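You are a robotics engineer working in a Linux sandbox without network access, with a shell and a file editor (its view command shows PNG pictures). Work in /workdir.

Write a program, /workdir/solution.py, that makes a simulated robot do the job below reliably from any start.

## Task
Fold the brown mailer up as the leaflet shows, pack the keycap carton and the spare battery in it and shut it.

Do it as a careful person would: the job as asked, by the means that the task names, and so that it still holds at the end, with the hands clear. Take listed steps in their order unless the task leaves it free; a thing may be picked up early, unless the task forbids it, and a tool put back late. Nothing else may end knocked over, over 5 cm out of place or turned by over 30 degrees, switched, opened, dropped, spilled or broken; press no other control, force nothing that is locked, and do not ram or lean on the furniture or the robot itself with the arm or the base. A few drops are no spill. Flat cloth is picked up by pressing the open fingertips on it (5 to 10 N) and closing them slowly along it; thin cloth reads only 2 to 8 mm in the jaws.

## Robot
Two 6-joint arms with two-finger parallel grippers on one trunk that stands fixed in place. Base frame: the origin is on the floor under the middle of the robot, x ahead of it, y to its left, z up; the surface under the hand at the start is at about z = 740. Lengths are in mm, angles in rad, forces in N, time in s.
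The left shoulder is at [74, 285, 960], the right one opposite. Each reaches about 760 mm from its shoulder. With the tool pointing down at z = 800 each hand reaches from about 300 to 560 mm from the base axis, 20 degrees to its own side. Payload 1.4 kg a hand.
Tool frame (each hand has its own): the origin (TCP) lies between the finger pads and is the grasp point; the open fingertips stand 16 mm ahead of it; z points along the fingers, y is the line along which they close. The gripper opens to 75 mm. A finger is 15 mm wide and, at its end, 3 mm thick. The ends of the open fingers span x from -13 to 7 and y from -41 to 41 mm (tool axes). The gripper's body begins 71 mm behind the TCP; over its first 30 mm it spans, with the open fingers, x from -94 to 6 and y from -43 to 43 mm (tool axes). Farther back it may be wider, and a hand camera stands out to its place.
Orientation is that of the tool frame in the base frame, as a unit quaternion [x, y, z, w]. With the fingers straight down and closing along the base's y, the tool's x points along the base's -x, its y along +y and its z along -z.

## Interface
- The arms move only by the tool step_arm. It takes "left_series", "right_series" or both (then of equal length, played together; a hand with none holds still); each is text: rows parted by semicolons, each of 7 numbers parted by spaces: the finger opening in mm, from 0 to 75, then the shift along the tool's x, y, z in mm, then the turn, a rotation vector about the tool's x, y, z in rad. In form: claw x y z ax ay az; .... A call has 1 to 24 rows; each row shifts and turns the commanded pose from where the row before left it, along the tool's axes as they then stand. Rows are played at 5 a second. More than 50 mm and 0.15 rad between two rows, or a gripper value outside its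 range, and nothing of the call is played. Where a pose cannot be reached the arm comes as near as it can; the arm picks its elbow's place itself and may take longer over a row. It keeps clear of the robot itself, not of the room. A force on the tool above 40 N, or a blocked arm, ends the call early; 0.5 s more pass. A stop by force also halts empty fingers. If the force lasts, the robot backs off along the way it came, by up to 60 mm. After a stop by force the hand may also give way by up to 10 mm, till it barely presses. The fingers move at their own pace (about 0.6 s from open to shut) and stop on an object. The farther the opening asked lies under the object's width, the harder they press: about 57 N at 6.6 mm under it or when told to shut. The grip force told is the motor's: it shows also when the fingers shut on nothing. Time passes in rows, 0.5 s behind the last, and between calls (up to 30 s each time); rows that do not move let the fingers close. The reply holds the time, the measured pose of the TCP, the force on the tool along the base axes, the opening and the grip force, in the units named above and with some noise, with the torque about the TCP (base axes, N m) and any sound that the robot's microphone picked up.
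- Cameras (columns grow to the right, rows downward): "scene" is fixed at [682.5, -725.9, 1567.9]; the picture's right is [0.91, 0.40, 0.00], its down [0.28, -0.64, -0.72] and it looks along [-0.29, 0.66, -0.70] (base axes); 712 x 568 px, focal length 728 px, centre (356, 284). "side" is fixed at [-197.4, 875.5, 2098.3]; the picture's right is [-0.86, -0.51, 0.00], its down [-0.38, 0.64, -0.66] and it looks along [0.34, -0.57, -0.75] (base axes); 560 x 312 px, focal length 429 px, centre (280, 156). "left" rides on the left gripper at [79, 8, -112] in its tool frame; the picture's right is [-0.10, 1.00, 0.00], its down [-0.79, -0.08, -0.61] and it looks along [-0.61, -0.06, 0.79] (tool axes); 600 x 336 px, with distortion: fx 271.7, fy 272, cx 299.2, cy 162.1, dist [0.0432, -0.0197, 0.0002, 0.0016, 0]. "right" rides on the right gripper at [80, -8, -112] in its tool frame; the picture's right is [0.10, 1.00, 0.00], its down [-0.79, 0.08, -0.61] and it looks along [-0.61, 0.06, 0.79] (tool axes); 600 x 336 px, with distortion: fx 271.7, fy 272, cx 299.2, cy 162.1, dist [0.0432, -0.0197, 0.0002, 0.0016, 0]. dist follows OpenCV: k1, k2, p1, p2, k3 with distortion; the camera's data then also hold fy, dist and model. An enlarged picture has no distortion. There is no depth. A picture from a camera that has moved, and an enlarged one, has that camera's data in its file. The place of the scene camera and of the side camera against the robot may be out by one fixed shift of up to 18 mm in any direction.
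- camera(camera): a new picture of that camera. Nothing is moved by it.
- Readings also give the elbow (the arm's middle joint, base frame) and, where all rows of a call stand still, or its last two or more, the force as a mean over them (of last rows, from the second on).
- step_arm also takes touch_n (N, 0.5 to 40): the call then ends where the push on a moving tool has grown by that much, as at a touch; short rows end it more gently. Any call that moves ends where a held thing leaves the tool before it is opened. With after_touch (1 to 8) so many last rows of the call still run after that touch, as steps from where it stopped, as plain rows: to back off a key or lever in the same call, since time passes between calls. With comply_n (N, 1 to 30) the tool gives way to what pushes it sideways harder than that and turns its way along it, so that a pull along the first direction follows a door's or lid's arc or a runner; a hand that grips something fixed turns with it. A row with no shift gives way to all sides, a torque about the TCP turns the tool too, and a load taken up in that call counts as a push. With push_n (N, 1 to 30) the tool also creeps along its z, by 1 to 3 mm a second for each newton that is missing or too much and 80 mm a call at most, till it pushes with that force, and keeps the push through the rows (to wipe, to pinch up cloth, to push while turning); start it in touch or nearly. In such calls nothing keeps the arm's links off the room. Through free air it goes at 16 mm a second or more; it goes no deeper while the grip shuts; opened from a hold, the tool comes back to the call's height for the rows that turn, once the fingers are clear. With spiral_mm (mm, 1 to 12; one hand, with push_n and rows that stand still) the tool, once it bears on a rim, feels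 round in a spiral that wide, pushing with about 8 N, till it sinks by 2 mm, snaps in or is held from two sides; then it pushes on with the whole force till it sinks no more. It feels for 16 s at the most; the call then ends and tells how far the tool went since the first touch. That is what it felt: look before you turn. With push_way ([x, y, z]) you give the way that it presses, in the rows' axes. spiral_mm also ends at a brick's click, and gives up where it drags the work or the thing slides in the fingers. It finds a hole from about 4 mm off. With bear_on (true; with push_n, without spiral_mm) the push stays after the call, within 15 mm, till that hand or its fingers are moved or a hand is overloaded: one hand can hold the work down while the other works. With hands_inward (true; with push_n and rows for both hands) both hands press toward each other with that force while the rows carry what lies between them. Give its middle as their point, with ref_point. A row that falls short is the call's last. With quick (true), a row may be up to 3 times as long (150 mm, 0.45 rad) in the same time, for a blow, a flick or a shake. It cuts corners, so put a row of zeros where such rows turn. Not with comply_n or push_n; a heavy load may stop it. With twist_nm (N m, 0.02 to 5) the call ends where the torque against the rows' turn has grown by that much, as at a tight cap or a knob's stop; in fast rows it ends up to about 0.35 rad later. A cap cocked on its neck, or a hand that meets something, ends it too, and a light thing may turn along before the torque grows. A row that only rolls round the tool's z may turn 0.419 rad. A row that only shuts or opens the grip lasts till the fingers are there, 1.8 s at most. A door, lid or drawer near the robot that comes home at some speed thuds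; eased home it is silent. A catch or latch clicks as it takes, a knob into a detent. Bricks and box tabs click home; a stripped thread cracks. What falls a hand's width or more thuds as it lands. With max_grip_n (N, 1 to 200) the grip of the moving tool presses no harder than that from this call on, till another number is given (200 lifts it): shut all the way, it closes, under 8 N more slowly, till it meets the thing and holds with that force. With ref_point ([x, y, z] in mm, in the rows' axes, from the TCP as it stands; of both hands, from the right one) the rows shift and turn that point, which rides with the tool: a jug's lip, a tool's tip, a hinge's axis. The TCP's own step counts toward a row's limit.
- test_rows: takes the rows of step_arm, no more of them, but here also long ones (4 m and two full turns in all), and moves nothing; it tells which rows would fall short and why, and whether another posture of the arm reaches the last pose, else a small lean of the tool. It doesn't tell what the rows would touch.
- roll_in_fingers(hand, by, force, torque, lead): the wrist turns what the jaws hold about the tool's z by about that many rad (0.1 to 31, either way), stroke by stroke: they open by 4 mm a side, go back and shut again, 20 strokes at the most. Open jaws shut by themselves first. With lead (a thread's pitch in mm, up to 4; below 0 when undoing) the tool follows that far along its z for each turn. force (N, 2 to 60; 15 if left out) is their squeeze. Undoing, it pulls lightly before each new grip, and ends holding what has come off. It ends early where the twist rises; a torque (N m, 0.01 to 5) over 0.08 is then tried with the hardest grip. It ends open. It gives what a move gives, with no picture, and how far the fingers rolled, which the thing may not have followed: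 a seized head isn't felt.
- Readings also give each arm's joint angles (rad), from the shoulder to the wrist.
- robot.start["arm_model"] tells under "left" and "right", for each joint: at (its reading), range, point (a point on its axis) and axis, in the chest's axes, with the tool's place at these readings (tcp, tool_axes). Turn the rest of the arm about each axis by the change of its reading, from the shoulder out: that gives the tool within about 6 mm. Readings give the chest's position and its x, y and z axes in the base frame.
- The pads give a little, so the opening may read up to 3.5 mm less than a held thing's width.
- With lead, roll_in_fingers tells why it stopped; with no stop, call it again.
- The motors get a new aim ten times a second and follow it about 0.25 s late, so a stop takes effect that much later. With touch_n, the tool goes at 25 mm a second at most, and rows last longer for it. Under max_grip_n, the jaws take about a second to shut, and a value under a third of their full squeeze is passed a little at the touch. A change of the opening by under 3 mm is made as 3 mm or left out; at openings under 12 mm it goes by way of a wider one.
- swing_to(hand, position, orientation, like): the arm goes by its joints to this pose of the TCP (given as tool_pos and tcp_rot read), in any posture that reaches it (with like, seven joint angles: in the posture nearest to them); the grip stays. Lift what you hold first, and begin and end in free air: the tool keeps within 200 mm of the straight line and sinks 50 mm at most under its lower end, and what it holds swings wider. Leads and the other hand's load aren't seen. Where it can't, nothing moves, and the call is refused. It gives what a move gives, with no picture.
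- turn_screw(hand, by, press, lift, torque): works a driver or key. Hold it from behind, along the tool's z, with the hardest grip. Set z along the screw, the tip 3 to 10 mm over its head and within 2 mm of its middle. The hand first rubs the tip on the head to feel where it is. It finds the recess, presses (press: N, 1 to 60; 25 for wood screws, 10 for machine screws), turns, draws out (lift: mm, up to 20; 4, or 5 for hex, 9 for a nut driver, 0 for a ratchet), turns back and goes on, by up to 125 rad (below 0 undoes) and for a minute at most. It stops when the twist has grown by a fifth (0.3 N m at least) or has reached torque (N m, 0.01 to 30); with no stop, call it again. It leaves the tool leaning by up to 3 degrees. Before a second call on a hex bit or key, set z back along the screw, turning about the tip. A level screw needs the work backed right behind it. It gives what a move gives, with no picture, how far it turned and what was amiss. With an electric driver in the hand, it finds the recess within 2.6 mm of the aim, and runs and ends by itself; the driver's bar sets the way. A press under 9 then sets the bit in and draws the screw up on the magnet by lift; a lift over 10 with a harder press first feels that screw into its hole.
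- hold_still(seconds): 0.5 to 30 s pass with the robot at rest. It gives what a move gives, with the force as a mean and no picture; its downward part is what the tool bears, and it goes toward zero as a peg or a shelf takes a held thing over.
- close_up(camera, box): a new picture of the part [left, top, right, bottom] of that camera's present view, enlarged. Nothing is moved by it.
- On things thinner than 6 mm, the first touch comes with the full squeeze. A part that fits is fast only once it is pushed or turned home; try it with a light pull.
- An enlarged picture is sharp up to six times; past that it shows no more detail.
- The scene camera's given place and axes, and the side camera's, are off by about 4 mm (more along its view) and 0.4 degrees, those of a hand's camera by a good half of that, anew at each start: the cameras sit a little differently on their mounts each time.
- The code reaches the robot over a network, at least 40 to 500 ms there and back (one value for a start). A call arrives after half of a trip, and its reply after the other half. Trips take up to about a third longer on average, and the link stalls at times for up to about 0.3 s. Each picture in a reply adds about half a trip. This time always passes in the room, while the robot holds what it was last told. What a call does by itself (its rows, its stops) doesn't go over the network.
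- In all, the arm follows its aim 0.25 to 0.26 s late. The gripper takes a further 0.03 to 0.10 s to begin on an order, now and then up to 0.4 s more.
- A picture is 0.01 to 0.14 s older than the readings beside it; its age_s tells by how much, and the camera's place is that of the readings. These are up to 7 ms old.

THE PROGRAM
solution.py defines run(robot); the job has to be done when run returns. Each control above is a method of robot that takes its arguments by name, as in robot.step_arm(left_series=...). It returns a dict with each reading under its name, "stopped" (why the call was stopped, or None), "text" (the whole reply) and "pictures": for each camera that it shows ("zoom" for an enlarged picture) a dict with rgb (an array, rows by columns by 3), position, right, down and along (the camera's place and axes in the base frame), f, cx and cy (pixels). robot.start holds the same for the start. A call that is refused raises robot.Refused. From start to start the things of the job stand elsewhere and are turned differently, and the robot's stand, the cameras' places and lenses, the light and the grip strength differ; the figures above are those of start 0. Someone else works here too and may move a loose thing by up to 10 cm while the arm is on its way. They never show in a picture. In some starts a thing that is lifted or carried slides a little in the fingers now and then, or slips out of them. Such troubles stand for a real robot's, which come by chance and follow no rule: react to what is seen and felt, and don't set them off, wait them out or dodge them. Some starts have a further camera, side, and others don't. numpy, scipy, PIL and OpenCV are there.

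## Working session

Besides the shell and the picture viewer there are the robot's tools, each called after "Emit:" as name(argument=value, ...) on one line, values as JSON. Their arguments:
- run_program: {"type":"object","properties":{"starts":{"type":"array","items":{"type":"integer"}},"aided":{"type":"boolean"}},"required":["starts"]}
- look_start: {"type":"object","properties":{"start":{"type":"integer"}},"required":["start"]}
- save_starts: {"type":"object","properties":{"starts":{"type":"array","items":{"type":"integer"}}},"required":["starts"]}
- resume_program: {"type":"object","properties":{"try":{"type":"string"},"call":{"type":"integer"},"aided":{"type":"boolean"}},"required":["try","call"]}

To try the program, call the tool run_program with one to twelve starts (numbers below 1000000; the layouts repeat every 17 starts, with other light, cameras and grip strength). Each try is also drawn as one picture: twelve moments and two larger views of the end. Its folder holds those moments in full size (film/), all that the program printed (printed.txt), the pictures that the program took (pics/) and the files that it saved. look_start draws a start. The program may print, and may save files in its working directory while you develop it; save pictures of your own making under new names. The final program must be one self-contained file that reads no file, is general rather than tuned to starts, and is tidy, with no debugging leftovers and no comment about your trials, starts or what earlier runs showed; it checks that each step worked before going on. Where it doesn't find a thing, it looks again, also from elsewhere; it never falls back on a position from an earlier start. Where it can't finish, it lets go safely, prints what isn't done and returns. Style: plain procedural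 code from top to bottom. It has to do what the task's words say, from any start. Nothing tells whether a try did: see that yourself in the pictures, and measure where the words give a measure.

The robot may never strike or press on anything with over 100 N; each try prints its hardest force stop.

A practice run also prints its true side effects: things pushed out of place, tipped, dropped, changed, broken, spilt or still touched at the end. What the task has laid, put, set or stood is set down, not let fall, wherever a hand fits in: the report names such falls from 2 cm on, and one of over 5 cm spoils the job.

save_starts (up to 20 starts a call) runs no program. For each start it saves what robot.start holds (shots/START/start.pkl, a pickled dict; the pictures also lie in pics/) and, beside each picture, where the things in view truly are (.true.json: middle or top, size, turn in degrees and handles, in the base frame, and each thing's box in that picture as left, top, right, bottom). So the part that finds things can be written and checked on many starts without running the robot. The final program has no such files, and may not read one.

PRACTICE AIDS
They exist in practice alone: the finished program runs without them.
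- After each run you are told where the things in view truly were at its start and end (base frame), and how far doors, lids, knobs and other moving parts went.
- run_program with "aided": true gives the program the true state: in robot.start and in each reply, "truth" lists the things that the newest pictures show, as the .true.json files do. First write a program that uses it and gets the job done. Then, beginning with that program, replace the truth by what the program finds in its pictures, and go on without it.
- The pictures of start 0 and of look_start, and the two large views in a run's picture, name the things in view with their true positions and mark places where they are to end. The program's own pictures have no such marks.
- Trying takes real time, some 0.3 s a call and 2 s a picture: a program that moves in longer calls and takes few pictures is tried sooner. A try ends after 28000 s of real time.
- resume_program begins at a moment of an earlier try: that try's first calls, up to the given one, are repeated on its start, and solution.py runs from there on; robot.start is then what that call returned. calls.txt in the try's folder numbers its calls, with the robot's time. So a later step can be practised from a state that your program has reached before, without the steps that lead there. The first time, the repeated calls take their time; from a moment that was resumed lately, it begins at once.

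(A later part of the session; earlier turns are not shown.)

```bash
cd /workdir; cat src/f_fold.py src/h_shut.py
```

```text
# ---------------------------------------------------------------- folding

LID_BACK = (-45, 21)


def rest():
    """Both hands go to where they are clear of the mailer and their cameras see it."""
    move(work=[way([115, -20, 145], ori(-15, 14, -5), 0)], hold=[way([-115, -20, 145], ori(195, -14, -5), 0)])
    anchor()
    S["trail"] = []


def come_away():
    """The hands go straight up and over to their rest."""
    lift_off()
    swing(work=way([150, -20, 160], ori(-15, 14, -5), 0), hold=way([-150, -20, 160], ori(195, -14, -5), 0))
    rest()


def recover():
    """After a trouble the hands come to rest, if they can by the way that they came."""
    try:
        back_out()
        rest()
    except Trouble:
        come_away()


def hold_down(p, R, above=90):
    """The holding hand's way down onto the point p, on which it then presses."""
    S["hold"] = way(p, R)
    return [way(p + above * UP, R, 0), way(p + 10 * UP, R), way(p, R, mm=5), brace(ZERO)]


def brace(push, rows=4):
    return dict(S["hold"], push=work_axes() @ push - 16 * UP, rows=rows)


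def let_go(above=90):
    return [dict(S["hold"], p=S["hold"]["p"] + z * UP) for z in (0, 12, above)]


def panel(name, **angles):
    """The turn and shift of a wall or the lid in the mailer's frame."""
    return folded({**{crease: angle(crease) for crease in ("front", "back", "lid")}, **angles})[name]


def swung(out, angle):
    """Directions along and across a flap that points out when flat and is raised by angle."""
    c, s = cos_sin(angle)
    return out * c + UP * s, UP * c - out * s


def edge_way(flap, angle, press, lift, rock=24, yaw=4, deep=0, beyond=0, z=0, down=0, grip=62, back=7, **pace):
    """The outer finger's pad against a flap's far edge, pressing toward the crease and lifting."""
    out, along = flap["out"], flap["along"]
    R = turn(cross(out, along), yaw) @ tilt(tilt(frame(-UP, along), along, rock), out, back)
    radial, across = swung(out, angle)
    return way(flap["crease"] + z * UP + radial * (flap["reach"] + beyond), R, grip, fingertip(R, out, grip / 2) + [6.5, 0, -deep],
               across * lift - radial * press - UP * down, on_pad=True, **pace)


def catch_edge(flap, press):
    """Presses the pad against the flat card's edge and rocks it, so that the edge rides up onto the pad."""
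    touch = edge_way(flap, 0, 0, 0, 0, -9, beyond=8, z=-3, mm=4)
    move(work=[edge_way(flap, 0, 0, 0, 0, -9, beyond=10, z=6), touch])
    z = where("work", touch["at"])[2] - 0.5
    move(hold=[brace(flap["out"] * press / 2, 6)],
         work=[edge_way(flap, 0, 0, 0, 0, -9, beyond=6, z=z, rows=1), edge_way(flap, 0, 3, 0, 0, -9, z=z, down=1, rows=3),
               edge_way(flap, 0, press, 0, 0, -9, z=z, down=1.5, rows=3)])
    move(work=[edge_way(flap, 0, press, 0, 24, -9, z=z, down=3, rows=8)])
    move(work=[edge_way(flap, 0, press, 0, z=z, down=2, rows=5)])


def raise_front(attempt):
    flap = dict(crease=np.array([55, -54, 0]), out=-EY, along=EX, reach=60)
    leant = tilt(ori(-107), [-1, 0.3, 0], 35)
    holding = hold_down(np.array([-14, 38, 2]), leant, 50)
    suspect({"front": (0, 111), "left front ear": (-24, 6), "right front ear": (-24, 6)})
    move(hold=[way([-120, 30, 100], leant)])
    if angle("front") < 15:
        swing(work=edge_way(flap, 0, 0, 0, 0, -9, beyond=10, z=35))
        move(hold=holding)
        catch_edge(flap, 8)
        move(work=[edge_way(flap, 6, 8, 1.8, deep=5, rows=3), edge_way(flap, 16, 8, 4.4, deep=5, rows=3),
                   edge_way(flap, 30, 7, 4.6, deep=5, rows=4), edge_way(flap, 55, 4, 4.6, 26, 0, 8, rows=5)])
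        expect({"front": 50})
        glance({"front": (0, 75)})
        if angle("front") < 30:
            raise Trouble("the front wall's edge slipped off the finger")
    else:
        behind = min(angle("front") - 10, 55)
        swing(work=edge_way(flap, behind, 0, 0, 26, 0, 8, 8, z=50))
        move(hold=holding)
        move(work=[edge_way(flap, behind, 0, 0, 26, 0, 8, 8, mm=10), edge_way(flap, 55, 2, 4.6, 26, 0, 10, mm=5)])
    R = ori(0, 30, -5)

    def over(angle, r, push=0, grip=34, mm=8):
        radial, across = swung(-EY, angle)
        return way([63, -54, 0] + r * radial, R, grip, fingertip(R, -EY, grip / 2) + 6 * EX, push * across, mm=mm, on_pad=True)

    move(hold=[brace(-3 * EY)], work=[edge_way(flap, 70, 1, 4.5, 28, 0, 14, grip=55, mm=5), over(90, 46, 5, 40)])
    move(work=[over(120, 50, 5), over(144, 52, 10)])
    wait(12)
    move(hold=[brace(ZERO)], work=[over(130, 52, 2), over(100, 52), over(80, 52), over(80, 100, mm=20)])
    move(hold=let_go(), work=[way([150, -20, 120], R)])
    expect({"front": 82})


def lid_height():
    Q, t = panel("lid")
    return (Q @ [80, 212, 1.5] + t)[2]


def raise_back(attempt):
    out, along = heading(70.4), heading(-19.6)
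    point, leant, upright = np.array([-8, -16, 2]), ori(180, -20, -26), ori(180, -20, -5)
    holding = [way(point + [0, 3, 10], upright), way(point + [0, 0, 8], leant)] + hold_down(point, leant)[2:]
    R = tilt(tilt(frame(-UP, along), along, 10), out, 5)
    pad = fingertip(R, out, 31) + 6 * EX

    def edge(off, z, press=0, down=0, **pace):
        return way([96, 207, z] + out * off, R, 62, pad, -out * press - UP * down, **pace)

    def lift(angle, x, r, press=0, push=0, z=0, mm=8):
        radial, across = swung(EY, angle)
        return way([x, 54, z] + r * radial, R, 62, pad, push * across - press * (radial + 0.35 * EX), mm=mm)

    def under(angle, x, r, press=0, push=0, z=0, R=ori(0, 35, 22), mm=12):
        radial, across = swung(EY, angle)
        return way([x, 54, z] + r * radial, R, 0, fingertip(R, -EY, 2.5), push * across - press * radial, mm=mm)

    suspect({"front": (54, 99), "back": (0, 111), "lid": LID_BACK, "left back ear": (-24, 6), "right back ear": (-24, 6)})
    swing(hold=way(point + [-25, 5, 80], upright, 0), work=way([170, 120, 110], R, 0))
    move(hold=holding)
    if lid_height() < 12:
        move(work=[edge(8, 35), edge(8, 6), edge(8, -1, mm=4), edge(-1, -1, mm=4)])
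        move(hold=[brace(2 * out)], work=[edge(-2, -1, 3, 7, rows=4), edge(-2, -1, 5, 2, rows=3), edge(-2, -1, 5, rows=2)])
        move(work=[lift(angle, 95, 150, 4.8, 1.7, -1, 4) for angle in (10, 22, 35)])
        move(hold=[brace(ZERO)], work=[lift(22, 95, 153, 1, 0.5, -2), lift(15, 98, 160), lift(15, 108, 165)])
        expect({"back": 8})
        glance({"back": (0, 24)})
        if lid_height() < 8:
            raise Trouble("the lid's edge slipped off the finger")
    low, start = tilt(frame(-UP, along), along, 35), np.clip(angle("back") - 12, 8, 55)
    stages = [(25, 83, 156, 4, 1.5, -16, low, 6), (45, 83, 154, 3, 1.5, -16, low, 8), (60, 83, 152, 2, 1.5, -16, low),
              (75, 83, 135, 1, 1.5, 0, ori(0, 35, 0)), (90, 83, 130, 1, 1.5), (105, 80, 115, 1, 1.7), (115, 70, 85, 1, 2.3),
              (122, 62, 55, 1, 3.5), (142, 62, 55, 0, 10)]
    move(work=[under(start + 12, 110 + 1.4 * (start - 8), 180, R=low, mm=20), under(start, 105, 170, z=-16, R=low, mm=15),
               under(start, 85, 160, z=-16, R=low, mm=8), under(start, 83, 158, 4, z=-16, R=low, mm=8)])
    move(work=[under(*stage) for stage in stages if stage[0] > start])
    wait(12)
    move(work=[under(125, 62, 55, 0, 2, mm=8), under(95, 62, 55, mm=8), under(60, 62, 55, mm=15), under(60, 170, 60, mm=40),
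               way([190, 50, 70], ori(0, 35, 0)), way([180, -10, 110], ori(0, 25, -8))])
    move(hold=[S["hold"], way(point + [0, 3, 8], leant), way([-30, -5, 10], ori(180, -25, -10)), way([-60, -5, 90], ori(180, -25, -10))])
    expect({"back": 82, "lid": -18})


# For each ear: its angle, how far out and up it is pushed, the hand's lean toward X and Y, and the push.
EAR_STROKES = {
    "back": [(-14, 95, 22, 28, 18), (-38, 46, 18, 28, 22), (-10, 38, 18, 28, 25, 1), (35, 37, 18, 34, 10, 2),
             (80, 37, 18, 35, -10, 2.3), (120, 37, 18, 30, -20, 2.3), (150, 37, 18, 30, -28, 2.3)],
    "front": [(-22, 95, 30, 30, -5), (-42, 48, 20, 30, -10), (-10, 38, 18, 30, -18, 1), (35, 37, 18, 34, -12, 2),
              (80, 37, 18, 35, 0, 2.3), (120, 37, 18, 35, 10, 2.3), (145, 37, 18, 35, 14, 2.3)]}
EAR_FOLDED = 80


def fold_ears(attempt):
    def behind(wall, angle, r, up, lean_x, lean_y, push=0):
        (Q, t), (radial, across) = panel(wall), swung(EX, angle)
        point = [85, (54 + up) * (1 if wall == "back" else -1), 1.5] + r * radial
        return way(Q @ point + t, ori(-160, lean_x, lean_y), 0, push=push * Q @ across)

    suspect({"front": (48, 99), "back": (48, 99), "lid": LID_BACK, "front ear": (-15, 120), "back ear": (-15, 120)})
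    move(hold=hold_down(np.array([-46, -3, 2]), ori(180, -20, -8)),
         work=[way([180, -10, 110], ori(-30, 25, -8)), way([200, 0, 70], ori(-100, 25, 0)), way([190, 30, 45], ori(-160, 28, 10))])
    for wall, strokes in EAR_STROKES.items():
        if angle(wall + " ear") < EAR_FOLDED:
            move(work=[behind(wall, *stroke) for stroke in strokes[:2]])
            move(10, work=[behind(wall, *stroke) for stroke in strokes[2:]])
            wait(4 + 6 * attempt)
            move(14, work=[behind(wall, *stroke[:5]) for stroke in strokes[5:3:-1]]
                 + [behind(wall, 60, 60, 25, *strokes[4][3:5]), behind(wall, 35, 100, 40, *strokes[4][3:5])])
            expect({wall + " ear": 86})
    move(hold=let_go(), work=[way([190, -30, 100], ori(-90, 25, 0)), way([170, -10, 110], ori(0, 25, -8))])


def straighten_walls():
    """Folding the ears has bent both walls outward; this pushes them upright again."""
    def wing(back, x=100, off=5, push=0):
        Q, t = panel("lid", back=back)
        return way(Q @ [x, 205, 1.5] + t + [0, off, -18], ori(0, 35, 5), 0, push=-push * EY)

    def front(angle, r, off, push=0, x=60):
        radial, across = swung(-EY, angle)
        return way([x, -54, 1.5] + r * radial + off * across, ori(0, 35, -8), 0, push=push * across)

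    if angle("back") < 82:
        now = angle("back")
        move(work=[way([200, 40, 110], ori(0, 35, 5)), wing(now, 190, 25), wing(now, 100, 25)])
        move(12, work=[wing(now), wing(max(now, 78), push=0.5), wing(92, push=1.5), wing(75), wing(75, 190)])
        expect({"back": 83})
    if angle("front") < 82:
        move(work=[way([190, -20, 90], ori(0, 35, -8)), front(55, 55, -8, x=140), front(55, 50, -8)])
        move(12, work=[front(75, 48, -6, 1), front(90, 48, -6, 3), front(60, 50, -8), front(55, 55, -8, x=140)])
        expect({"front": 85})
    move(work=[way([200, -30, 100], ori(0, 35, -8))])


def lift_side_flap():
    flap = dict(crease=np.array([88.3, -8, 0]), out=EX, along=-EY, reach=127)
    move(work=[edge_way(flap, 0, 0, 0, 0, -9, beyond=10, z=45)])
    catch_edge(flap, 6)
    move(work=[edge_way(flap, 4, 5, 0.8, deep=5, rows=3), edge_way(flap, 14, 4, 1.4, deep=5, rows=4),
               edge_way(flap, 30, 3, 1.5, deep=5, rows=5), edge_way(flap, 55, 1.5, 1.5, 26, 0, 10, rows=6)])
    expect({"outer": 45, "top": 12, "inner": 10})
    glance({"outer": (0, 66)})
    if angle("outer") < 25:
        raise Trouble("the side flap's edge slipped off the finger")
    move(hold=[brace(EX)], work=[edge_way(flap, 85, 0, 1.5, 26, 0, 14, -3, back=12, rows=6)])
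    move(15, work=[edge_way(flap, 65, 0, 0, 26, 0, 14, -1, back=12), edge_way(flap, 50, 0, 0, 26, 0, 0, 23, back=12)])
    expect({"outer": 37, "top": 2, "inner": 1})


def side_finger(which, x, z, lean, grip=0, push=ZERO):
    """One fingertip of the hand that reaches over the side wall from the front: the inner (-1) or the outer one (1)."""
    R = ori(-90, lean, -25)
    return way([x, 4, z], R, grip, fingertip(R, which * EX, grip / 2), push, on_pad=True)


def roll_side_wall():
    """The fingers push the side flap upright; then, opening, they roll its end over and down."""
    def outside(angle, r, lean, push=0, grip=0):
        radial, across = swung(EX, angle)
        return side_finger(1 if grip else -1, *([88.3, 0, 1.5] + r * radial - 3 * across)[::2], lean, grip, push * across)

    def rolled(angle, lean, grip, push_x, push_z):
        radial, across = swung(EX, 90 + angle)
        point = [88.3 - 6.8 * angle / 150, 0, 62.5] + 45 * radial - 2 * across
        return side_finger(-1, *point[::2], lean, grip, np.array([push_x, 0, push_z]))

    now, bent = angle("outer"), angle("top") > 30
    suspect({"outer": (0, 96), "top": (45, 90), "inner": (45, 108)})
    if bent:
        move(work=[side_finger(1, 200, 110, 35, 75), side_finger(1, 180, 35, 35, 75), outside(now - 15, 55, 35, 0, 75)])
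        move(10, work=[outside(now, 48, 35, 2, 75), outside(max(now, 70), 46, 35, 3, 75), outside(90, 46, 35, 3.5, 75), outside(90, 44, 20, 3, 68)])
    else:
        move(work=[way([215, 0, 130], ori(-90, 25, -25), 0), outside(now - 22, 135, 28), outside(now - 14, 105, 28)])
        move(12, work=[outside(now, 105, 28, 1), outside(70, 105, 25, 1.6), outside(90, 106, 22, 2)])
        move(10, work=[rolled(20, 18, 12, -3.3, -1.2), rolled(45, 14, 45, -2.5, -2.5), rolled(65, 12, 64, -1.5, -3.2), rolled(90, 12, 62, 0, -3.5)])
    move(8, work=[rolled(105, 11, 56, -1, -3.4), rolled(120, 10, 50, -1.5, -3), rolled(135, 9, 42, -2, -2.5), rolled(150, 8, 32, -2.5, -2)])


def lock_side_wall():
    """The fingers pinch the rolled wall together and the palm presses it down, so that its tabs click into the floor."""
    def palm(z, grip, push, lean=0, x=85, **pace):
        return way([x, y, z], ori(-90, lean, -45), grip, at, push, **pace)

    at, y = np.array([6, 0, -58]), -22
    move(5, work=[palm(69, 29, [-2, 1.5, -1], x=77), palm(69, 29, [-2, 1.5, -1], x=77, rows=2)])
    y = where("work", at)[1]
    move(work=[palm(67, 0, ZERO, rows=4), palm(67, 0, ZERO, rows=5)])
    move(options=dict(max_grip_n=8), work=[palm(65, 0, -6 * UP, -2, rows=4), palm(64, 0, -16 * UP, -2, rows=5), palm(64, 0, -16 * UP, -2, rows=4)])
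    move(options=dict(max_grip_n=200), work=[palm(64, 22, -16 * UP, -2, rows=3), palm(64, 22, -16 * UP, -2, rows=2)])
    if S["clicks"] < 2:
        move(work=[palm(64, 22, -21 * UP, -5, rows=3), palm(64, 22, -21 * UP, -5, rows=3)])
    move(hold=[brace(ZERO, 6)], work=[palm(66, 22, ZERO, rows=6), palm(70, 32, ZERO, rows=2), way([85, 0, 90], ori(-90, 0, -25))])


SIDE_WALL = ("front ear", "back ear", "outer", "top", "inner")


def build_side(attempt):
    suspect({"lid": LID_BACK, "outer": (0, 60)})
    move(hold=hold_down(np.array([-28, 0, 2]), ori(180, -32, -3)), work=[way([180, -10, 130], ori(0, 25, -8))])
    if angle("outer") < 20 and angle("top") < 30:
        straighten_walls()
        lift_side_flap()
    roll_side_wall()
    try:
        lock_side_wall()
    finally:
        if S["clicks"] >= 2:
            S["locked"] |= {named(name) for name in SIDE_WALL}
            expect(dict.fromkeys(SIDE_WALL + ("front", "back"), 90))
    move(hold=let_go(), work=[way([140, -10, 120], ori(-45, 20, -15), 0)])


# ---------------------------------------------------------------- shutting

WING_FOLDED = 84


def fold_wing(attempt):
    """One finger of the open hand folds the wing far over, while the other one backs the lid."""
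    (Q, t), (c, s), peak = panel("lid"), cos_sin(68), 157 + 4 * attempt

    def on_lid(x, z, grip, push=ZERO, up=44, yaw=15, back=0, **pace):
        R = Q @ turn(-EY, yaw) @ turn(-EX, back) @ frame([-s, -c, 0], np.array([c, -s, 0]))
        return way(Q @ [x, 115 + up, 1.5 + z] + t, R, grip, fingertip(R, Q[:, 2], grip / 2), Q @ push, on_pad=True, **pace)

    def behind(angle, grip, push, off, skew=0, r=40, **more):
        radial, across = swung(EX, angle)
        point = 76.7 * EX + r * radial - off * across
        return on_lid(point[0], point[2], grip, push * swung(EX, angle + skew)[1], **more)

    def braced(*ways):
        ways = [dict(w, rows=w.get("rows", 4)) for w in ways]
        move(work=ways, hold=[brace(-(work_axes().T @ w["push"]) * [0.8, 0.8, 0] - UP, w["rows"]) for w in ways])

    suspect({"lid": LID_BACK, "wing": (0, 120)})
    move(hold=hold_down(np.array([-6, -8, 19]), ori(180, -30, -16), 75), work=[way([200, 0, 130], ori(0, 35, -5), 50)])
    move(work=[on_lid(175, 10, 50, up=90, yaw=30), on_lid(160, -15, 50, up=65, yaw=30, back=12), on_lid(122, -22, 50, yaw=30, back=12, mm=15)])
    braced(behind(0, 50, 1, 11, 45, 43, yaw=30, back=12, rows=2), behind(18, 50, 4, 4, 40, yaw=30, back=12),
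           behind(35, 50, 4.2, 3, 30, yaw=30, back=12), behind(55, 50, 4, 3, 20, yaw=25, back=8))
    grip, end = 52 * cos_sin(peak - 15)[1] + 3, 52 * swung(EX, peak)[0]
    braced(behind(90, 54, 3.8, 1.5), behind(120, 50, 4, 1.5, -20, up=48), on_lid(43, 33, grip + 4, [-3.5, 0, -1], 52),
           on_lid(69.7 + end[0], end[2] - 0.5, grip, [-1.5, 0, 0], 55, rows=3))
    wait(3)
    braced(on_lid(45, 44, 56, up=55), on_lid(75, 54, 62, up=55, rows=3))
    move(work=[on_lid(110, 58, 62, up=58), on_lid(165, 50, 62, up=85)])
    move(hold=let_go(75), work=[way([200, 0, 130], ori(0, 35, -5), 0)])
    expect({"wing": 87, "lid": angle("lid") - 1})


WIDE, TUCKED = 130, 116
# As the lid comes down: how far it stands open, how far from their creases the fingers touch the tuck and the lid,
# how far the fingertip stands off the lid, the hand's lean, and its push toward the back.
CLOSING = np.array([(23, 27, 65, 0, 45, 1.3), (31, 30, 65, 0, 45, 1.3), (45, 35, 65, 0, 50, 0.6), (60, 39, 65, 0, 55, 0),
                    (85, 40, 76, 0, 55, 0), (100, 41, 84, 0, 55, -0.2), (WIDE, 42, 88, 9, 55, -0.8)])


def astride(opening, down=3, up=0, off=0, tuck=TUCKED, **pace):
    """One fingertip of the right hand on the tuck and the other one on the lid, which stands open by opening."""
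    on_tuck, on_lid, clear, lean, push = [np.interp(opening, CLOSING[:, 0], column) for column in CLOSING.T[1:]]
    (along_lid, across_lid), (along_tuck, across_tuck) = swung(-EY, opening), swung(-EY, opening - tuck)
    front = 105 * along_lid + on_tuck * along_tuck + 1.5 * across_tuck
    span = on_lid * along_lid + (clear + off) * across_lid - front
    z = ori(0, lean, min(-3, -np.degrees(np.arctan2(span[2], span[1]))))[:, 2]
    span[0] = -(span @ z) / z[0]
    R, grip = frame(z, cross(-span, z)), min(75, np.linalg.norm(span))
    return way(front + [24, 53, 62.5 + up], R, grip, fingertip(R, -EY, grip / 2) + 6.5 * EX, down * np.array([0, push / 3, -1]), on_pad=True, **pace)


def fold_tuck():
    """The left hand pinches the tuck and bends it forward, leaning the lid back; the right hand takes it over."""
    (c, s), now = cos_sin(46), 90 - angle("lid")
    square, first = frame([-s, -c, 0], np.array([c, -s, 0])), max(angle("tuck"), now - 98)

    def pinch(opening, tuck, grip, down=0, back=0, out=0, r=38, **pace):
        poses = folded(dict(back=90, lid=90 - opening, tuck=tuck))
        Q, t = poses["tuck"]
        at = TIP + square.T @ (out * square[:, 2] - r * EY)
        return way(Q @ [14, 220, 1.5] + t, Q @ square, grip, at, poses["lid"][0] @ [0, -down, -back], **pace)

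    S["side"], steadied = -1, first < 35
    parked, leant = way([-170, 20, 150], ori(180, -40, -10), 50), ori(180, -28, -12)
    move(hold=hold_down(np.array([-32, -8, 19]), leant, 75) if steadied else [parked], work=[way([150, -10, 170], ori(0, 40, -10), 50)])
    move(work=[pinch(now, first + 9 * steadied, 50, out=80), pinch(now, first, 50, mm=15)])
    move(work=[pinch(now, first, 0, rows=5), pinch(now, first, 0, rows=3)])
    if not 1 < gap("work") < 4:
        raise Trouble("the tuck is not between the fingers")
    move(work=[pinch(now + 4, first + 12 * steadied, 0, 3, 1, rows=3), pinch(WIDE, max(first, 65), 0, 4, 2, rows=6)])
    if steadied:
        move(hold=let_go(25) + [way([-72, -14, 95], leant), parked])
    move(work=[pinch(WIDE, TUCKED, 0, 4, 1.8, rows=10)])
    expect({"lid": 90 - WIDE, "tuck": TUCKED})
    ease = [pinch(WIDE, TUCKED, 0, 1, 1.2, rows=5)]
    leave = [pinch(WIDE, TUCKED, 16, rows=4), pinch(WIDE, TUCKED - 2, 16, r=70, out=15, mm=12), pinch(WIDE, 100, 16, r=77, out=50)]
    S["side"] = 1
    move(work=[way([130, 50, 190], ori(0, 50, -5)), astride(WIDE, 0, 35, 14), astride(WIDE, 0, 10, 10, mm=15)])
    move(work=[astride(WIDE, 2.3, off=2, rows=5)], hold=ease)
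    move(work=[astride(WIDE, 2.7, off=2, rows=4)], hold=leave[:1])
    trim("right")
    move(work=[astride(WIDE, rows=2)], hold=leave[1:])
    move(hold=[way([-150, -20, 150], ori(195, -24, -5), 75)])


def lower_lid():
    """The right hand brings the lid down, keeping the tuck bent, while the left hand's camera watches."""
    for opening in (121, 110, 100, 90, 80, 71, 63, 56, 49, 42, 36, 30, 24):
        trim("right")
        move(8, work=[astride(opening)])
        expect({"lid": 88 - opening})
        if opening > 33:
            glance({"lid": (64 - opening, 99 - opening), "tuck": (72, 141)}, "left")
            use_frame(S["x"][BOX:BOX + 3])
            if angle("tuck") < 103 or angle("lid") < 72 - opening:
                raise Trouble("the lid or its tuck does not follow the fingers")


def shut_lid(attempt):
    S["side"] = 1
    R = work_axes().T @ astride(24)["R"]

    def on_lid(opening, push=0, up=0, **pace):
        along, across = swung(-EY, opening)
        return way([24, 53, 62.5 + up] + 65 * along + 1.5 * across, R, 75, fingertip(R, EY, 37.5) + 6.5 * EX, -push * across, on_pad=True, **pace)

    suspect({"lid": (-42, 93), "tuck": (0, 111)})
    opening = 90 - angle("lid")
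    if opening > 30:
        fold_tuck()
    try:
        if opening > 30:
            lower_lid()
        else:
            move(work=[on_lid(opening, up=50), on_lid(opening, up=5, mm=12)])
        for opening in np.linspace(min(opening, 22), 0, 4):
            trim("right")
            move(6, work=[on_lid(opening, 3)])
        move(work=[on_lid(0, 10)])
        wait(10 + 5 * attempt)
        expect({"lid": 90, "tuck": 90, "left wing": 90, "right wing": 90})
    finally:
        S["trim"]["right"] = np.zeros(6)
        p, R = tip("right"), fk("right", S["q"]["right"])[1]
        move(10, work=[spot(p, R, 75, rows=4), spot(p + 30 * UP, R), spot(p + 50 * UP - 70 * R[:, 2], R, mm=30)])
        S["trail"] = []
```

```bash
cd /workdir; cat src/d_look.py src/e_table.py; cat src/b_model.py
```

```text
def photograph(camera):
    """A view from a hand's camera, or the part of the scene camera's view that holds the mailer."""
    if camera != "scene":
        return make_view(call("camera", camera=hand(camera))["pictures"][hand(camera)], hand(camera))
    wide, middle = aim_view(S["scene"], S["x"]), np.r_[S["x"][BOX:BOX + 2], TABLE + 50]
    size = np.array(wide["dark"].shape[::-1])
    half = size * min(0.5, 240 * wide["f"][0] / np.linalg.norm(middle - wide["eye"]) / size[1])
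    centre = np.clip(project(wide, middle)[0], half, size - half)
    box = np.clip([centre - half, centre + half], 0, size).ravel().tolist()
    return make_view(call("close_up", camera=camera, box=box)["pictures"]["zoom"], camera)


def pose_grid(pose, shifts, turns):
    return pose + np.stack(np.meshgrid(shifts, shifts, turns), -1).reshape(-1, 3)


def carry_all(points, pose, poses):
    """The points as they ride along from pose to each of the poses."""
    (c, s), (x, y) = cos_sin(poses[:, 2:] - pose[2]), (points[:, :2] - pose[:2]).T
    return np.dstack([poses[:, :1] + c * x - s * y, poses[:, 1:2] + s * x + c * y, points[:, 2] + 0 * c])


def search_pose(views, span, step, reach):
    """Moves the estimate to the place within span mm where the edges fit best."""
    pose, count = S["x"][BOX:BOX + 3], int(span / step)
    poses = pose_grid(pose, step * np.arange(-count, count + 1), step / 3 * np.arange(-count, count + 1))
    score = -0.1 * np.linalg.norm((poses - pose) * [1, 1, 3], axis=1)
    for view in views:
        _, points, along = visible_edges(S["x"], view["eye"])
        points, along = points[::3], along[::3]
        for yaw in np.unique(poses[:, 2]):
            these, middle = poses[:, 2] == yaw, np.r_[pose[:2], yaw]
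            runs = np.diff([project(view, carry(p, pose, middle))[0] for p in (points, points + along)], axis=0)[0]
            uv, ok = project(view, carry_all(points, pose, poses[these]))
            score[these] += (evidence(view, reach)[(direction_bin(runs), *pixel(view, uv))] * ok).sum(1)
    S["x"][BOX:BOX + 3] = poses[score.argmax()]


def search_creases(views, ranges):
    """Tries each crease through its range, from the floor outward, and keeps the angle that fits best."""
    waiting = sorted(ranges, key=NAMES.index)
    for name in waiting * 2:
        waiting = waiting[1:]
        counted = 1 - CARRIED[:, [NAMES.index(other) - 1 for other in waiting]].max(1, initial=0)
        tried, scores, x = np.arange(ranges[name][0], ranges[name][1] + 1, 3.0), [], S["x"].copy()
        for x[CREASE[name]] in tried:
            scores.append(agreement(views, x, 3)[0] @ counted)
        scores = cv2.GaussianBlur(np.array(scores), (3, 3), 0).ravel() - 0.05 * abs(tried - S["x"][CREASE[name]])
        S["x"][CREASE[name]] = tried[scores.argmax()]


def named(name):
    return name if name in CREASE else ("right " if S["side"] > 0 else "left ") + name


def angle(name):
    return S["x"][CREASE[named(name)]]


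def expect(angles):
    for name, value in angles.items():
        S["x"][CREASE[named(name)]] = value


def share(views):
    """From -1 to 1: how well the views bear the estimate out."""
    total, count = agreement(views, S["x"])
    return total.sum() / (count.sum() + 20)


def suspect(ranges):
    """Notes creases that the next look has to search for, each with the range that it may be in."""
    S["ranges"].update({named(name): span for name, span in ranges.items()})


def measure(views, ranges):
    search_creases(views, {name: span for name, span in ranges.items() if name not in S["locked"]})
    fit(views, np.r_[3, 3, 1, [0.05 if name in S["locked"] else 3 if abs(angle(name)) > 2 else 0.5 for name in CREASE]])


def glance(ranges, camera="work"):
    """Measures creases with one hand's camera alone."""
    measure([photograph(camera)], {named(name): span for name, span in ranges.items()})


def look():
    """Measures the mailer's pose and its creases with three cameras; searches farther where they fit badly."""
    views, believed, results = [photograph(camera) for camera in ("left", "right", "scene")], S["x"].copy(), []
    for spans in ([(24, 4, 4)], [(130, 10, 9), (12, 3, 3)]):
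        S["x"] = believed.copy()
        for span in spans:
            search_pose(views, *span)
        measure(views, S["ranges"])
        results.append((share(views), S["x"].copy()))
        if results[-1][0] > 0.4:
            break
    S["x"], S["ranges"] = max(results, key=lambda result: result[0])[1], {}
    use_frame(S["x"][BOX:BOX + 3])
    return views


# ---------------------------------------------------------------- the things to be packed

ITEMS = {"battery": (70, 38, 18), "carton": (95, 50, 17)}


def item_tone(view, name):
    """How far each pixel's colour is from the table's toward the orange battery's or the green carton's, up to 1."""
    if name not in view:
        red = cv2.GaussianBlur(view["colour"][..., 1], (0, 0), 1)
        red -= np.median(red[(view["tint"] > 0.3) & ~view["dark"]])
        view[name] = np.clip(red / 1.8 if name == "battery" else -red / 1.6, 0, 1)
    return view[name]


def item_scores(view, name, poses, base, margin):
    """For each pose and side of the thing, how much more its colour shows just inside its outline than outside."""
    length, width, height = ITEMS[name]
    out = np.repeat([EX, EY, -EX, -EY], 9, 0)
    rim = (out + cross(UP, out) * np.tile(np.linspace(-0.8, 0.8, 9), 4)[:, None]) * [length / 2, width / 2, 0]
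    inner, outer = [carry_all(rim + out * d, ZERO, poses) for d in (-margin, margin)]
    hides_foot = ((view["eye"] - inner) * (outer - inner)).sum(2, keepdims=True) < 0
    tones = []
    for points in (inner, outer):
        uv, ok = project(view, points + UP * (TABLE + base + height * hides_foot), hands=False)
        tones.append(np.where(ok, sample(item_tone(view, name), uv), np.nan))
    return np.nan_to_num(tones[0] - tones[1]).reshape(-1, 4, 9).mean(2)


def fit_item(views, name, place, base=0):
    """The thing's pose near place, and how clearly its two worst opposite sides show."""
    pose, turns = np.r_[place[:2], 0], np.arange(0, 180, 10)
    for step in (6, 2, 0.7):
        poses = pose_grid(pose, step * np.arange(-4, 5), turns)
        sides = np.array([item_scores(view, name, poses, base, max(step, 2.5)) for view in views])
        best = sides.sum((0, 2)).argmax()
        pose, turns = poses[best], step * np.arange(-3, 4) / 2
    return pose, sides[:, best].max(0).reshape(2, 2).mean(0).min()


def find_item(views, name, base=0):
    """Searches the table within reach for the thing; None where it does not show."""
    grid, votes, found = table_grid(base + 12, 5), 0, []
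    for view in views:
        uv, ok = project(view, grid, hands=False)
        votes = votes + ok * (sample(item_tone(view, name), uv) > 0.85)
    votes = cv2.GaussianBlur(votes.astype(np.float32), (0, 0), 3) * (grid[..., 0] > 90) * (grid[..., 0] < 720)
    for _ in range(3):
        place = grid.reshape(-1, 3)[votes.argmax()]
        votes *= np.linalg.norm(grid - place, axis=2) > 60
        found.append(fit_item(views, name, place, base))
    pose, clarity = max(found, key=lambda candidate: candidate[1])
    return pose if clarity > 0.4 else None


# ---------------------------------------------------------------- the table, and sliding the mailer on it

MIDDLE = np.array([0.0, 55.0, 0.0])
OUTLINE = np.c_[RIM[::4, 1:3], 0 * RIM[::4, 0]]


def map_table(views):
    """Notes for each place how far it is from the table's end, and from what stands on its far side."""
    grid, wood, seen = table_grid(0, 5), 0, 0
    for view in views:
        tint, ok = top_view(view, view["tint"], grid)
        wood, seen = wood + ok * (tint > 0.75 * np.median(view["tint"][(view["tint"] > 0.3) & ~view["dark"]])), seen + ok
    _, patch, stats, _ = cv2.connectedComponentsWithStats(((wood <= seen / 2) | (wood < 2)).astype(np.uint8))
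    free = (patch == 0) | (stats[patch, cv2.CC_STAT_AREA] < 600)
    for name, mask in (("support", free), ("room", free | (grid[..., 0] < 560))):
        S[name] = 5 * cv2.distanceTransform(mask.astype(np.uint8), cv2.DIST_L2, 5)


def margin(name, points):
    cells = np.clip(np.round((points[..., :2] + [0, 750]) / 5).astype(int), 0, np.array(S[name].shape) - 1)
    return S[name][cells[..., 0], cells[..., 1]]


def work_place(wanted, borne):
    """The pose nearest to the wanted one at which the table bears these points of the mailer."""
    poses = pose_grid(np.array(wanted, float), np.arange(-100, 101, 5), np.arange(-15, 16, 5))
    lacking = np.maximum(15 - margin("support", carry_all(np.c_[borne, np.zeros(len(borne))], ZERO, poses)), 0).sum(1)
    return poses[(np.linalg.norm((poses - wanted) * [2, 1, 4], axis=1) + 20 * lacking).argmin()]


def next_stroke(pose, goal):
    """The next pose on the way: the blank is turned where there is room for it, a part of the turn at a time."""
    here, there = carry(MIDDLE, ZERO, pose), carry(MIDDLE, ZERO, goal)
    left = wrap(goal[2] - pose[2])
    if abs(left) > 20:
        places = table_grid(-TABLE, 10).reshape(-1, 3)
        lacking = 3 * np.maximum(250 - margin("room", places), 0) + 10 * np.maximum(100 - margin("support", places), 0)
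        there = places[(np.linalg.norm(places - there, axis=1) + lacking).argmin()]
        left *= (np.linalg.norm(there - here) < 50) / np.ceil(abs(left) / 40)
    middle = here + (there - here) / np.ceil(np.linalg.norm(there - here) / 160 + 1e-6)
    return np.r_[(middle - turn(UP, pose[2] + left) @ MIDDLE)[:2], pose[2] + left]


def swept_places(pose, goals):
    """Where the blank's outline passes on its way through the goals."""
    poses = [pose]
    for goal in goals:
        for _ in range(8):
            poses += list(np.linspace(poses[-1], next_stroke(poses[-1], goal), 5))
    return carry_all(OUTLINE, ZERO, np.array(poses)).reshape(-1, 3)


def slide_points(pose, goal, panels):
    """For each hand a point of the flat card to press on: far apart, over the table and within easy reach."""
    flat = cv2.erode(FACES[[NAMES.index(name) for name in panels]].max(0), np.ones((35, 35)))
    rows, columns = np.nonzero(flat[::5, ::5])
    points = np.c_[5 * columns - 230, 5 * rows - 130, np.full(len(rows), TABLE + 2)]
    path, chosen = carry_all(points, ZERO, np.linspace(pose, goal, 5)), {}
    for h, out in zip(HANDS, (1, -1)):
        far = np.maximum(np.linalg.norm(path[..., :2] - S["arm"][h]["points"][0, :2], axis=2) - 420, 0)
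        awkward = far + np.maximum(260 - path[..., 0], 0) + 4 * np.maximum(20 - margin("support", path), 0)
        chosen[h] = points[(out * path[..., 1] - 3 * awkward).min(0).argmax()]
    return chosen


def slide_stroke(goal, panels):
    """Both hands slide the card to the goal, the one with the longer way pressing harder; then they make up for their lag."""
    pose, R = S["x"][BOX:BOX + 3].copy(), {"left": ori(90, 0, 20), "right": ori(-90, 0, -20)}
    steps = np.linspace(pose, goal, int(np.linalg.norm((goal - pose) * [1, 1, 3]) / 12) + 4)
    paths = {h: carry_all(point[None], ZERO, steps)[:, 0] for h, point in slide_points(pose, goal, panels).items()}
    swing(**{h: spot(paths[h][0] + 60 * UP, R[h], 0) for h in HANDS})
    move(**{h: [spot(path[0] + 10 * UP, R[h]), spot(path[0], R[h], mm=5), spot(path[0], R[h], push=-4 * UP, rows=2)] for h, path in paths.items()})
    lengths, ways, press = {h: np.linalg.norm(path[-1] - path[0]) for h, path in paths.items()}, {}, {}
    for h in HANDS:
        path = paths[h] = paths[h] + tip(h) - paths[h][0]
        press[h] = 6 + 7 * lengths[h] / max(lengths.values())
        ways[h] = [spot(path[0], R[h], push=-press[h] * UP, rows=3)]
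        for i, (a, b) in enumerate(zip(path, path[1:]), 1):
            ways[h].append(spot(b, R[h], push=press[h] * (0.42 * (b - a) / (np.linalg.norm(b - a) + 0.1) - UP), rows=3 if i == 1 else 1))
    for _ in range(4):
        move(**ways)
        lags = {h: (paths[h][-1] - tip(h)) * [1, 1, 0] for h in HANDS}
        if max(map(np.linalg.norm, lags.values())) < 4:
            break
        ways = {h: [dict(ways[h][-1], p=ways[h][-1]["p"] + np.clip(lags[h], -15, 15), rows=3)] for h in HANDS}
    move(**{h: [spot(tip(h), R[h], push=-press[h] * UP, rows=3), spot(tip(h), R[h]), spot(tip(h) + 60 * UP, R[h])] for h in HANDS})


def slide_mailer(goal, panels):
    for _ in range(12):
        pose = S["x"][BOX:BOX + 3]
        if np.linalg.norm(pose[:2] - goal[:2]) < 8 and abs(wrap(pose[2] - goal[2])) < 2.5:
            return
        aim = next_stroke(pose, goal)
        use_frame([*aim[:2], -90] if abs(wrap(aim[2] + 90)) > 15 else aim)
        try:
            slide_stroke(aim, panels)
            S["x"][BOX:BOX + 3] = aim
            rest()
        except Trouble as trouble:
            print("sliding the mailer: %s" % trouble)
            come_away()
        look()
    if np.linalg.norm(S["x"][BOX:BOX + 2] - goal[:2]) > 30:
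        raise Trouble("could not slide the mailer within reach")


# ---------------------------------------------------------------- the mailer's shape

def panel_outlines():
    """For each panel of the flat blank: its parent, a point on its crease, the way out from it and its outline."""
    def both_sides(half):
        return half + [(-x, y) for x, y in half[::-1]]

    panels = {
        "floor": (None, None, None, both_sides([(86, -54), (88.3, -54), (88.3, 54), (86, 54)])),
        "front": ("floor", (0, -54), (0, -1), both_sides([(0.1, -103.6), (5.5, -105), (9.3, -109), (10.8, -114.7), (85, -114.7), (85, -54)])),
        "back": ("floor", (0, 54), (0, 1), both_sides([(85, 54), (85, 115)])),
        "lid": ("back", (0, 115), (0, 1), both_sides([(76.7, 115), (76.7, 220)])),
        "tuck": ("lid", (0, 220), (0, 1), both_sides([(73, 220), (73, 252), (71.3, 261), (66.5, 268.5), (59, 273.5), (50, 275.3)]))}
    ear = [(85, 57), (131.8, 57), (135, 60.4), (135, 97), (109.8, 111.4), (85, 112.9)]
    wing = [(76.7, 118), (86, 119.5), (94, 123.5), (102, 130), (129, 162.3), (129, 195.2), (76.7, 213.8)]
    inner = [(156.1, -51.4), (215.3, -48.4), (215.3, -38), (218, -36), (218, -21), (215.3, -19)]
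    for sign, end in ((1, "right "), (-1, "left ")):
        for name, parent, outline in (
                ("front ear", "front", [(x, -y) for x, y in ear[::-1]]), ("back ear", "back", ear), ("wing", "lid", wing),
                ("outer", "floor", [(88.3, -55.4), (149.3, -55.4), (149.3, 55.4), (88.3, 55.4)]),
                ("top", end + "outer", [(149.3, -51.6), (156.1, -51.6), (156.1, 51.6), (149.3, 51.6)]),
                ("inner", end + "top", inner + [(x, -y) for x, y in inner[::-1]])):
            panels[end + name] = parent, (sign * outline[0][0], 0), (sign, 0), [(sign * x, y) for x, y in outline][::sign]
    return panels


PANELS = panel_outlines()
NAMES = list(PANELS)
SLOTS = [[(sx * x, sy * y) for x, y in ((79.6, 17.2), (84.3, 17.2), (84.3, 39.8), (79.6, 39.8))][::-sx * sy] for sx in (-1, 1) for sy in (-1, 1)]


def border_points(ring, step=4):
    """Points along an outline, with the outward direction at each."""
    ring, points = np.array(ring, float), []
    for a, b in zip(ring, np.roll(ring, -1, 0)):
        count = int(np.linalg.norm(b - a) / step)
        points += [[*(a + (b - a) * (i + 0.5) / count), *unit(b - a)[::-1] * [1, -1]] for i in range(count)]
    return np.array(points)


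def rim_table():
    """Rows of panel number, x, y, outward x, y and whether it is the panel's own crease; and masks of the panels' faces."""
    rows, faces = [], np.zeros((len(NAMES), 420, 460), np.uint8)
    for i, (name, (parent, at, out, outline)) in enumerate(PANELS.items()):
        cv2.fillPoly(faces[i], [np.round((np.array(outline) + [230, 130]) * 8).astype(np.int32)], 1, shift=3)
        for point in np.vstack([border_points(ring) for ring in [outline] + (SLOTS if parent is None else [])]):
            if not any(abs((point[:2] - c[1]) @ c[2]) < 0.3 for c in PANELS.values() if c[0] == name):
                rows.append([i, *point, parent is not None and abs((point[:2] - at) @ out) < 0.3])
    return np.array(rows), faces


def carried_by():
    """carried[i, j] is 1 where panel i turns with the crease of panel j."""
    carried = np.eye(len(NAMES))
    for i, name in enumerate(NAMES[1:], 1):
        carried[i] += carried[NAMES.index(PANELS[name][0])]
    return carried[:, 1:]


RIM, FACES = rim_table()
CARRIED = carried_by()


def folded(angles, R=np.eye(3), p=ZERO):
    """Each panel's turn and shift for these crease angles; the flat card's middle plane is at z = 1.5."""
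    poses = {"floor": (R, p)}
    for name, (parent, at, out, _) in list(PANELS.items())[1:]:
        Q, crease, (R, p) = turn([out[1], -out[0], 0], angles.get(name, 0)), np.array([*at, 1.5]), poses[parent]
        poses[name] = R @ Q, R @ (crease - Q @ crease) + p
    return poses
```

```bash
cd /workdir; grep -n "crack\|thud" runs/082_start*/log.txt runs/07[0-9]_start*/log.txt | head -20; ls runs/082_start0 runs/082_start0/film | head -60; sed -n 296,306p runs/082_start0/calls.txt | cut -c1-400; cat dev/z_debug.py | head -80
```

```text
runs/082_start0/log.txt:55:   #302 heard: crack
runs/082_start7/log.txt:6:   #41 heard: crack
runs/082_start0:
calls.txt
ck_0.pkl
ck_111.pkl
ck_141.pkl
ck_159.pkl
ck_175.pkl
ck_191.pkl
ck_235.pkl
ck_260.pkl
ck_27.pkl
ck_281.pkl
ck_332.pkl
ck_344.pkl
ck_380.pkl
ck_48.pkl
ck_51.pkl
ck_61.pkl
film
film.png
log.txt
looks.pkl
pics
printed.txt
solution.py

runs/082_start0/film:
00_0s.png
01_37s.png
02_60s.png
03_97s.png
04_144s.png
05_183s.png
06_268s.png
07_332s.png
08_464s.png
09_637s.png
10_707s.png
11_816s.png
296 596.4 s step_arm
297 597.2 s step_arm
298 598.0 s step_arm
299 598.8 s step_arm
300 599.6 s step_arm
301 600.9 s step_arm
302 603.9 s step_arm
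303 604.0 s camera
304 605.6 s step_arm
305 607.0 s step_arm
306 607.1 s camera


# ================================================================ practice only
import pickle, time, glob, sys, traceback
np.set_printoptions(precision=1, suppress=True, linewidth=220)
D = dict(calls=0, truth={}, looks=[], skip=None, off=None, last={})
TN = {"front wall": "front", "back wall": "back", "lid": "lid", "tuck flap": "tuck"}
for _w in ("left ", "right "): TN.update({_w + a: _w + b for a, b in (("front ear", "front ear"), ("back ear", "back ear"), ("lid wing", "wing"), ("outer wall", "outer"), ("wall top", "top"), ("inner wall", "inner"))})
SH = lambda n: n.replace("left ", "L").replace("right ", "R").replace("front ear", "fe").replace("back ear", "be")
def print(*a):
    with open("log.txt", "a") as f: f.write(" ".join(str(x) for x in a) + "\n")
_call = call
def call(control, **k):
    r = _call(control, **k); D["calls"] += 1
    if control in ("step_arm", "hold_still", "swing_to"):
        for l in r.get("text", "").split("\n"):
            if not l.startswith(("played all", "t:", "left_", "right_", "chest", "left joints", "right joints", "truth", "taken", "stops so far")): print("   #%d" % D["calls"], l[:200])
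    if r.get("pictures"):
        for t in r.get("truth", []): D["truth"][t["name"]] = dict(t, n=D["calls"])
        D["pic"] = next(iter(r["pictures"].values()))
    return r
def true_state(since):
    T = {n: t for n, t in D["truth"].items() if t["n"] > since}; b = T.get("brown mailer")
    return None if not b else np.array([*b["centre"][:2], b["yaw"]]), {TN[n[13:]]: t["now"] for n, t in T.items() if "now" in t}, b["tilt"] if b else 0
_photograph = photograph
def photograph(camera):
    v = _photograph(camera); D["shot"].append({k: v[k] for k in ("camera", "rgb", "f", "centre", "lens", "p", "R", "doubt", "q") if k in v}); return v
D["shot"] = []
def where_from(): return "%s:%d" % (sys._getframe(2).f_code.co_name, sys._getframe(2).f_lineno)
def keep(rec):
    D["looks"].append(1); rec.update(shots=D["shot"], t=S["read"]["t"], call=D["calls"], side=S["side"], truth={n: t for n, t in D["truth"].items()}, off=D["off"])
    with open("looks.pkl", "ab") as f: pickle.dump(rec, f)
_look, _glance, _measure = look, glance, measure
def measure(views, ranges): D["views"] = views; _measure(views, ranges)
def look(): return logged_look(None)
def glance(ranges, camera="work"): logged_look(ranges, camera)
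def where_from(n=2): return "%s:%d" % (sys._getframe(n).f_code.co_name, sys._getframe(n).f_lineno)
def logged_look(given, camera=None):
    if D["skip"]: return
    n0, x0, t0 = D["calls"], S["x"].copy(), time.process_time(); D["shot"] = []; ranges = given or dict(S["ranges"])
    _glance(given, camera) if given else _look(); views = D["views"]; pose, A, tl = true_state(n0); x = S["x"]; s = ""
    keep(dict(kind="look", locked=set(S["locked"]), tag=where_from(3), x0=x0, x=x.copy(), doubt=S["doubt"], ranges={named(n): r for n, r in ranges.items()}, pose=pose, angles=A))
    if pose is not None:
        e = x[BOX:BOX + 3] - pose - D["off"]; e[2] = wrap(e[2]); s = "box %s moved %s err %s%s" % (x[BOX:BOX + 3].round().astype(int), (x - x0)[BOX:BOX + 3].round().astype(int), e, " TILT %.0f" % tl if tl > .6 else "")
        if FIX and np.linalg.norm(e * [1, 1, 2]) > 8:
            x[BOX:BOX + 3] -= e; s += " FIXBOX"
            if len(views) > 1: use_frame(x[BOX:BOX + 3])
    sh = share(views)
    for n, a in A.items():
        e = x[CREASE[n]] - a
        if abs(e) > 3 or abs(a - D.setdefault("last", {}).get(n, 0)) > 2 or n in map(named, ranges): s += " %s=%.0f%s" % (SH(n), a, "(%+.0f)" % e if abs(e) > 1.5 else ""); D["last"][n] = a
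        if FIX and abs(e) > 8: x[CREASE[n]] = a; s += "!"
    print(" look%d #%d t%.0f %s sh%.2f %.1fs" % (len(D["looks"]) - 1, D["calls"], S["read"]["t"], where_from(3), sh, time.process_time() - t0), s, state_text(D.get("at", TIP)) if given else "")
    return views
def peek(tag, cameras=("work",), at=TIP):
    """a picture and the true state, with no effect on the estimate"""
    n0 = D["calls"]; D["shot"] = []
    for c in cameras: photograph(c)
    pose, A, tl = true_state(n0); keep(dict(kind="peek", tag=tag, x0=S["x"].copy(), x=S["x"].copy(), doubt=S["doubt"], ranges={}, pose=pose, angles=A)); s = ""
    if pose is not None:
        e = pose + D["off"] - np.r_[S["frame"][0][:2], np.degrees(np.arctan2(S["frame"][1][1, 0], S["frame"][1][0, 0]))]; s = "box %s %+.0f%s" % ((work_axes()[:2, :2].T @ e[:2]).round().astype(int), wrap(e[2]), " TILT %.0f" % tl if tl > .6 else "")
    for n, a in A.items():
        if abs(a - D.setdefault("last", {}).get(n, 0)) > 1.5: s += " %s=%.0f" % (SH(n), a); D["last"][n] = a
    print("  peek%d #%d %s" % (len(D["looks"]) - 1, D["calls"], tag), s, state_text(at))
def state_text(at):
    I = lambda v: " ".join("%.0f" % x for x in v); h = hand("work")
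    return "| H %s (%s) W %s (%s) g%.0f lag %s" % (I(where("hold")), I(pushing("hold")), I(where("work", at)), " ".join("%.1f" % x for x in pushing("work")), gap("work"), I(work_axes().T @ (tip(h, at) - (lambda p, R: p + R @ at)(*fk(h, S["q"][h])))))
_move = move
def move(mm=30, options={}, **ways):
    _move(mm, options, **ways); f = sys._getframe(1); D["at"] = ways["work"][-1]["at"] if "work" in ways else D.get("at", TIP)
    while f.f_code.co_name in ("braced",): f = f.f_back
    if f.f_code.co_name in PEEK: peek("%s:%d" % (f.f_code.co_name, f.f_lineno), PEEK[f.f_code.co_name], ways["work"][-1]["at"] if "work" in ways else TIP)
_anchor = anchor
def anchor():
    lag = lambda: " ".join(str((tip(h) - (lambda p, R: p + R @ TIP)(*fk(h, S["q"][h]))).round()) for h in HANDS)
    if S["adrift"]: a = lag(); _anchor(); print("   anchored", a, "->", lag())
    elif max(np.linalg.norm(tip(h) - (lambda p, R: p + R @ TIP)(*fk(h, S["q"][h]))) for h in HANDS) > 4.5: print("   lag", lag())
_fit_item = fit_item
def fit_item(views, name, place, base=0):
    D["shot"] = D["shot"][-len(views):]
```

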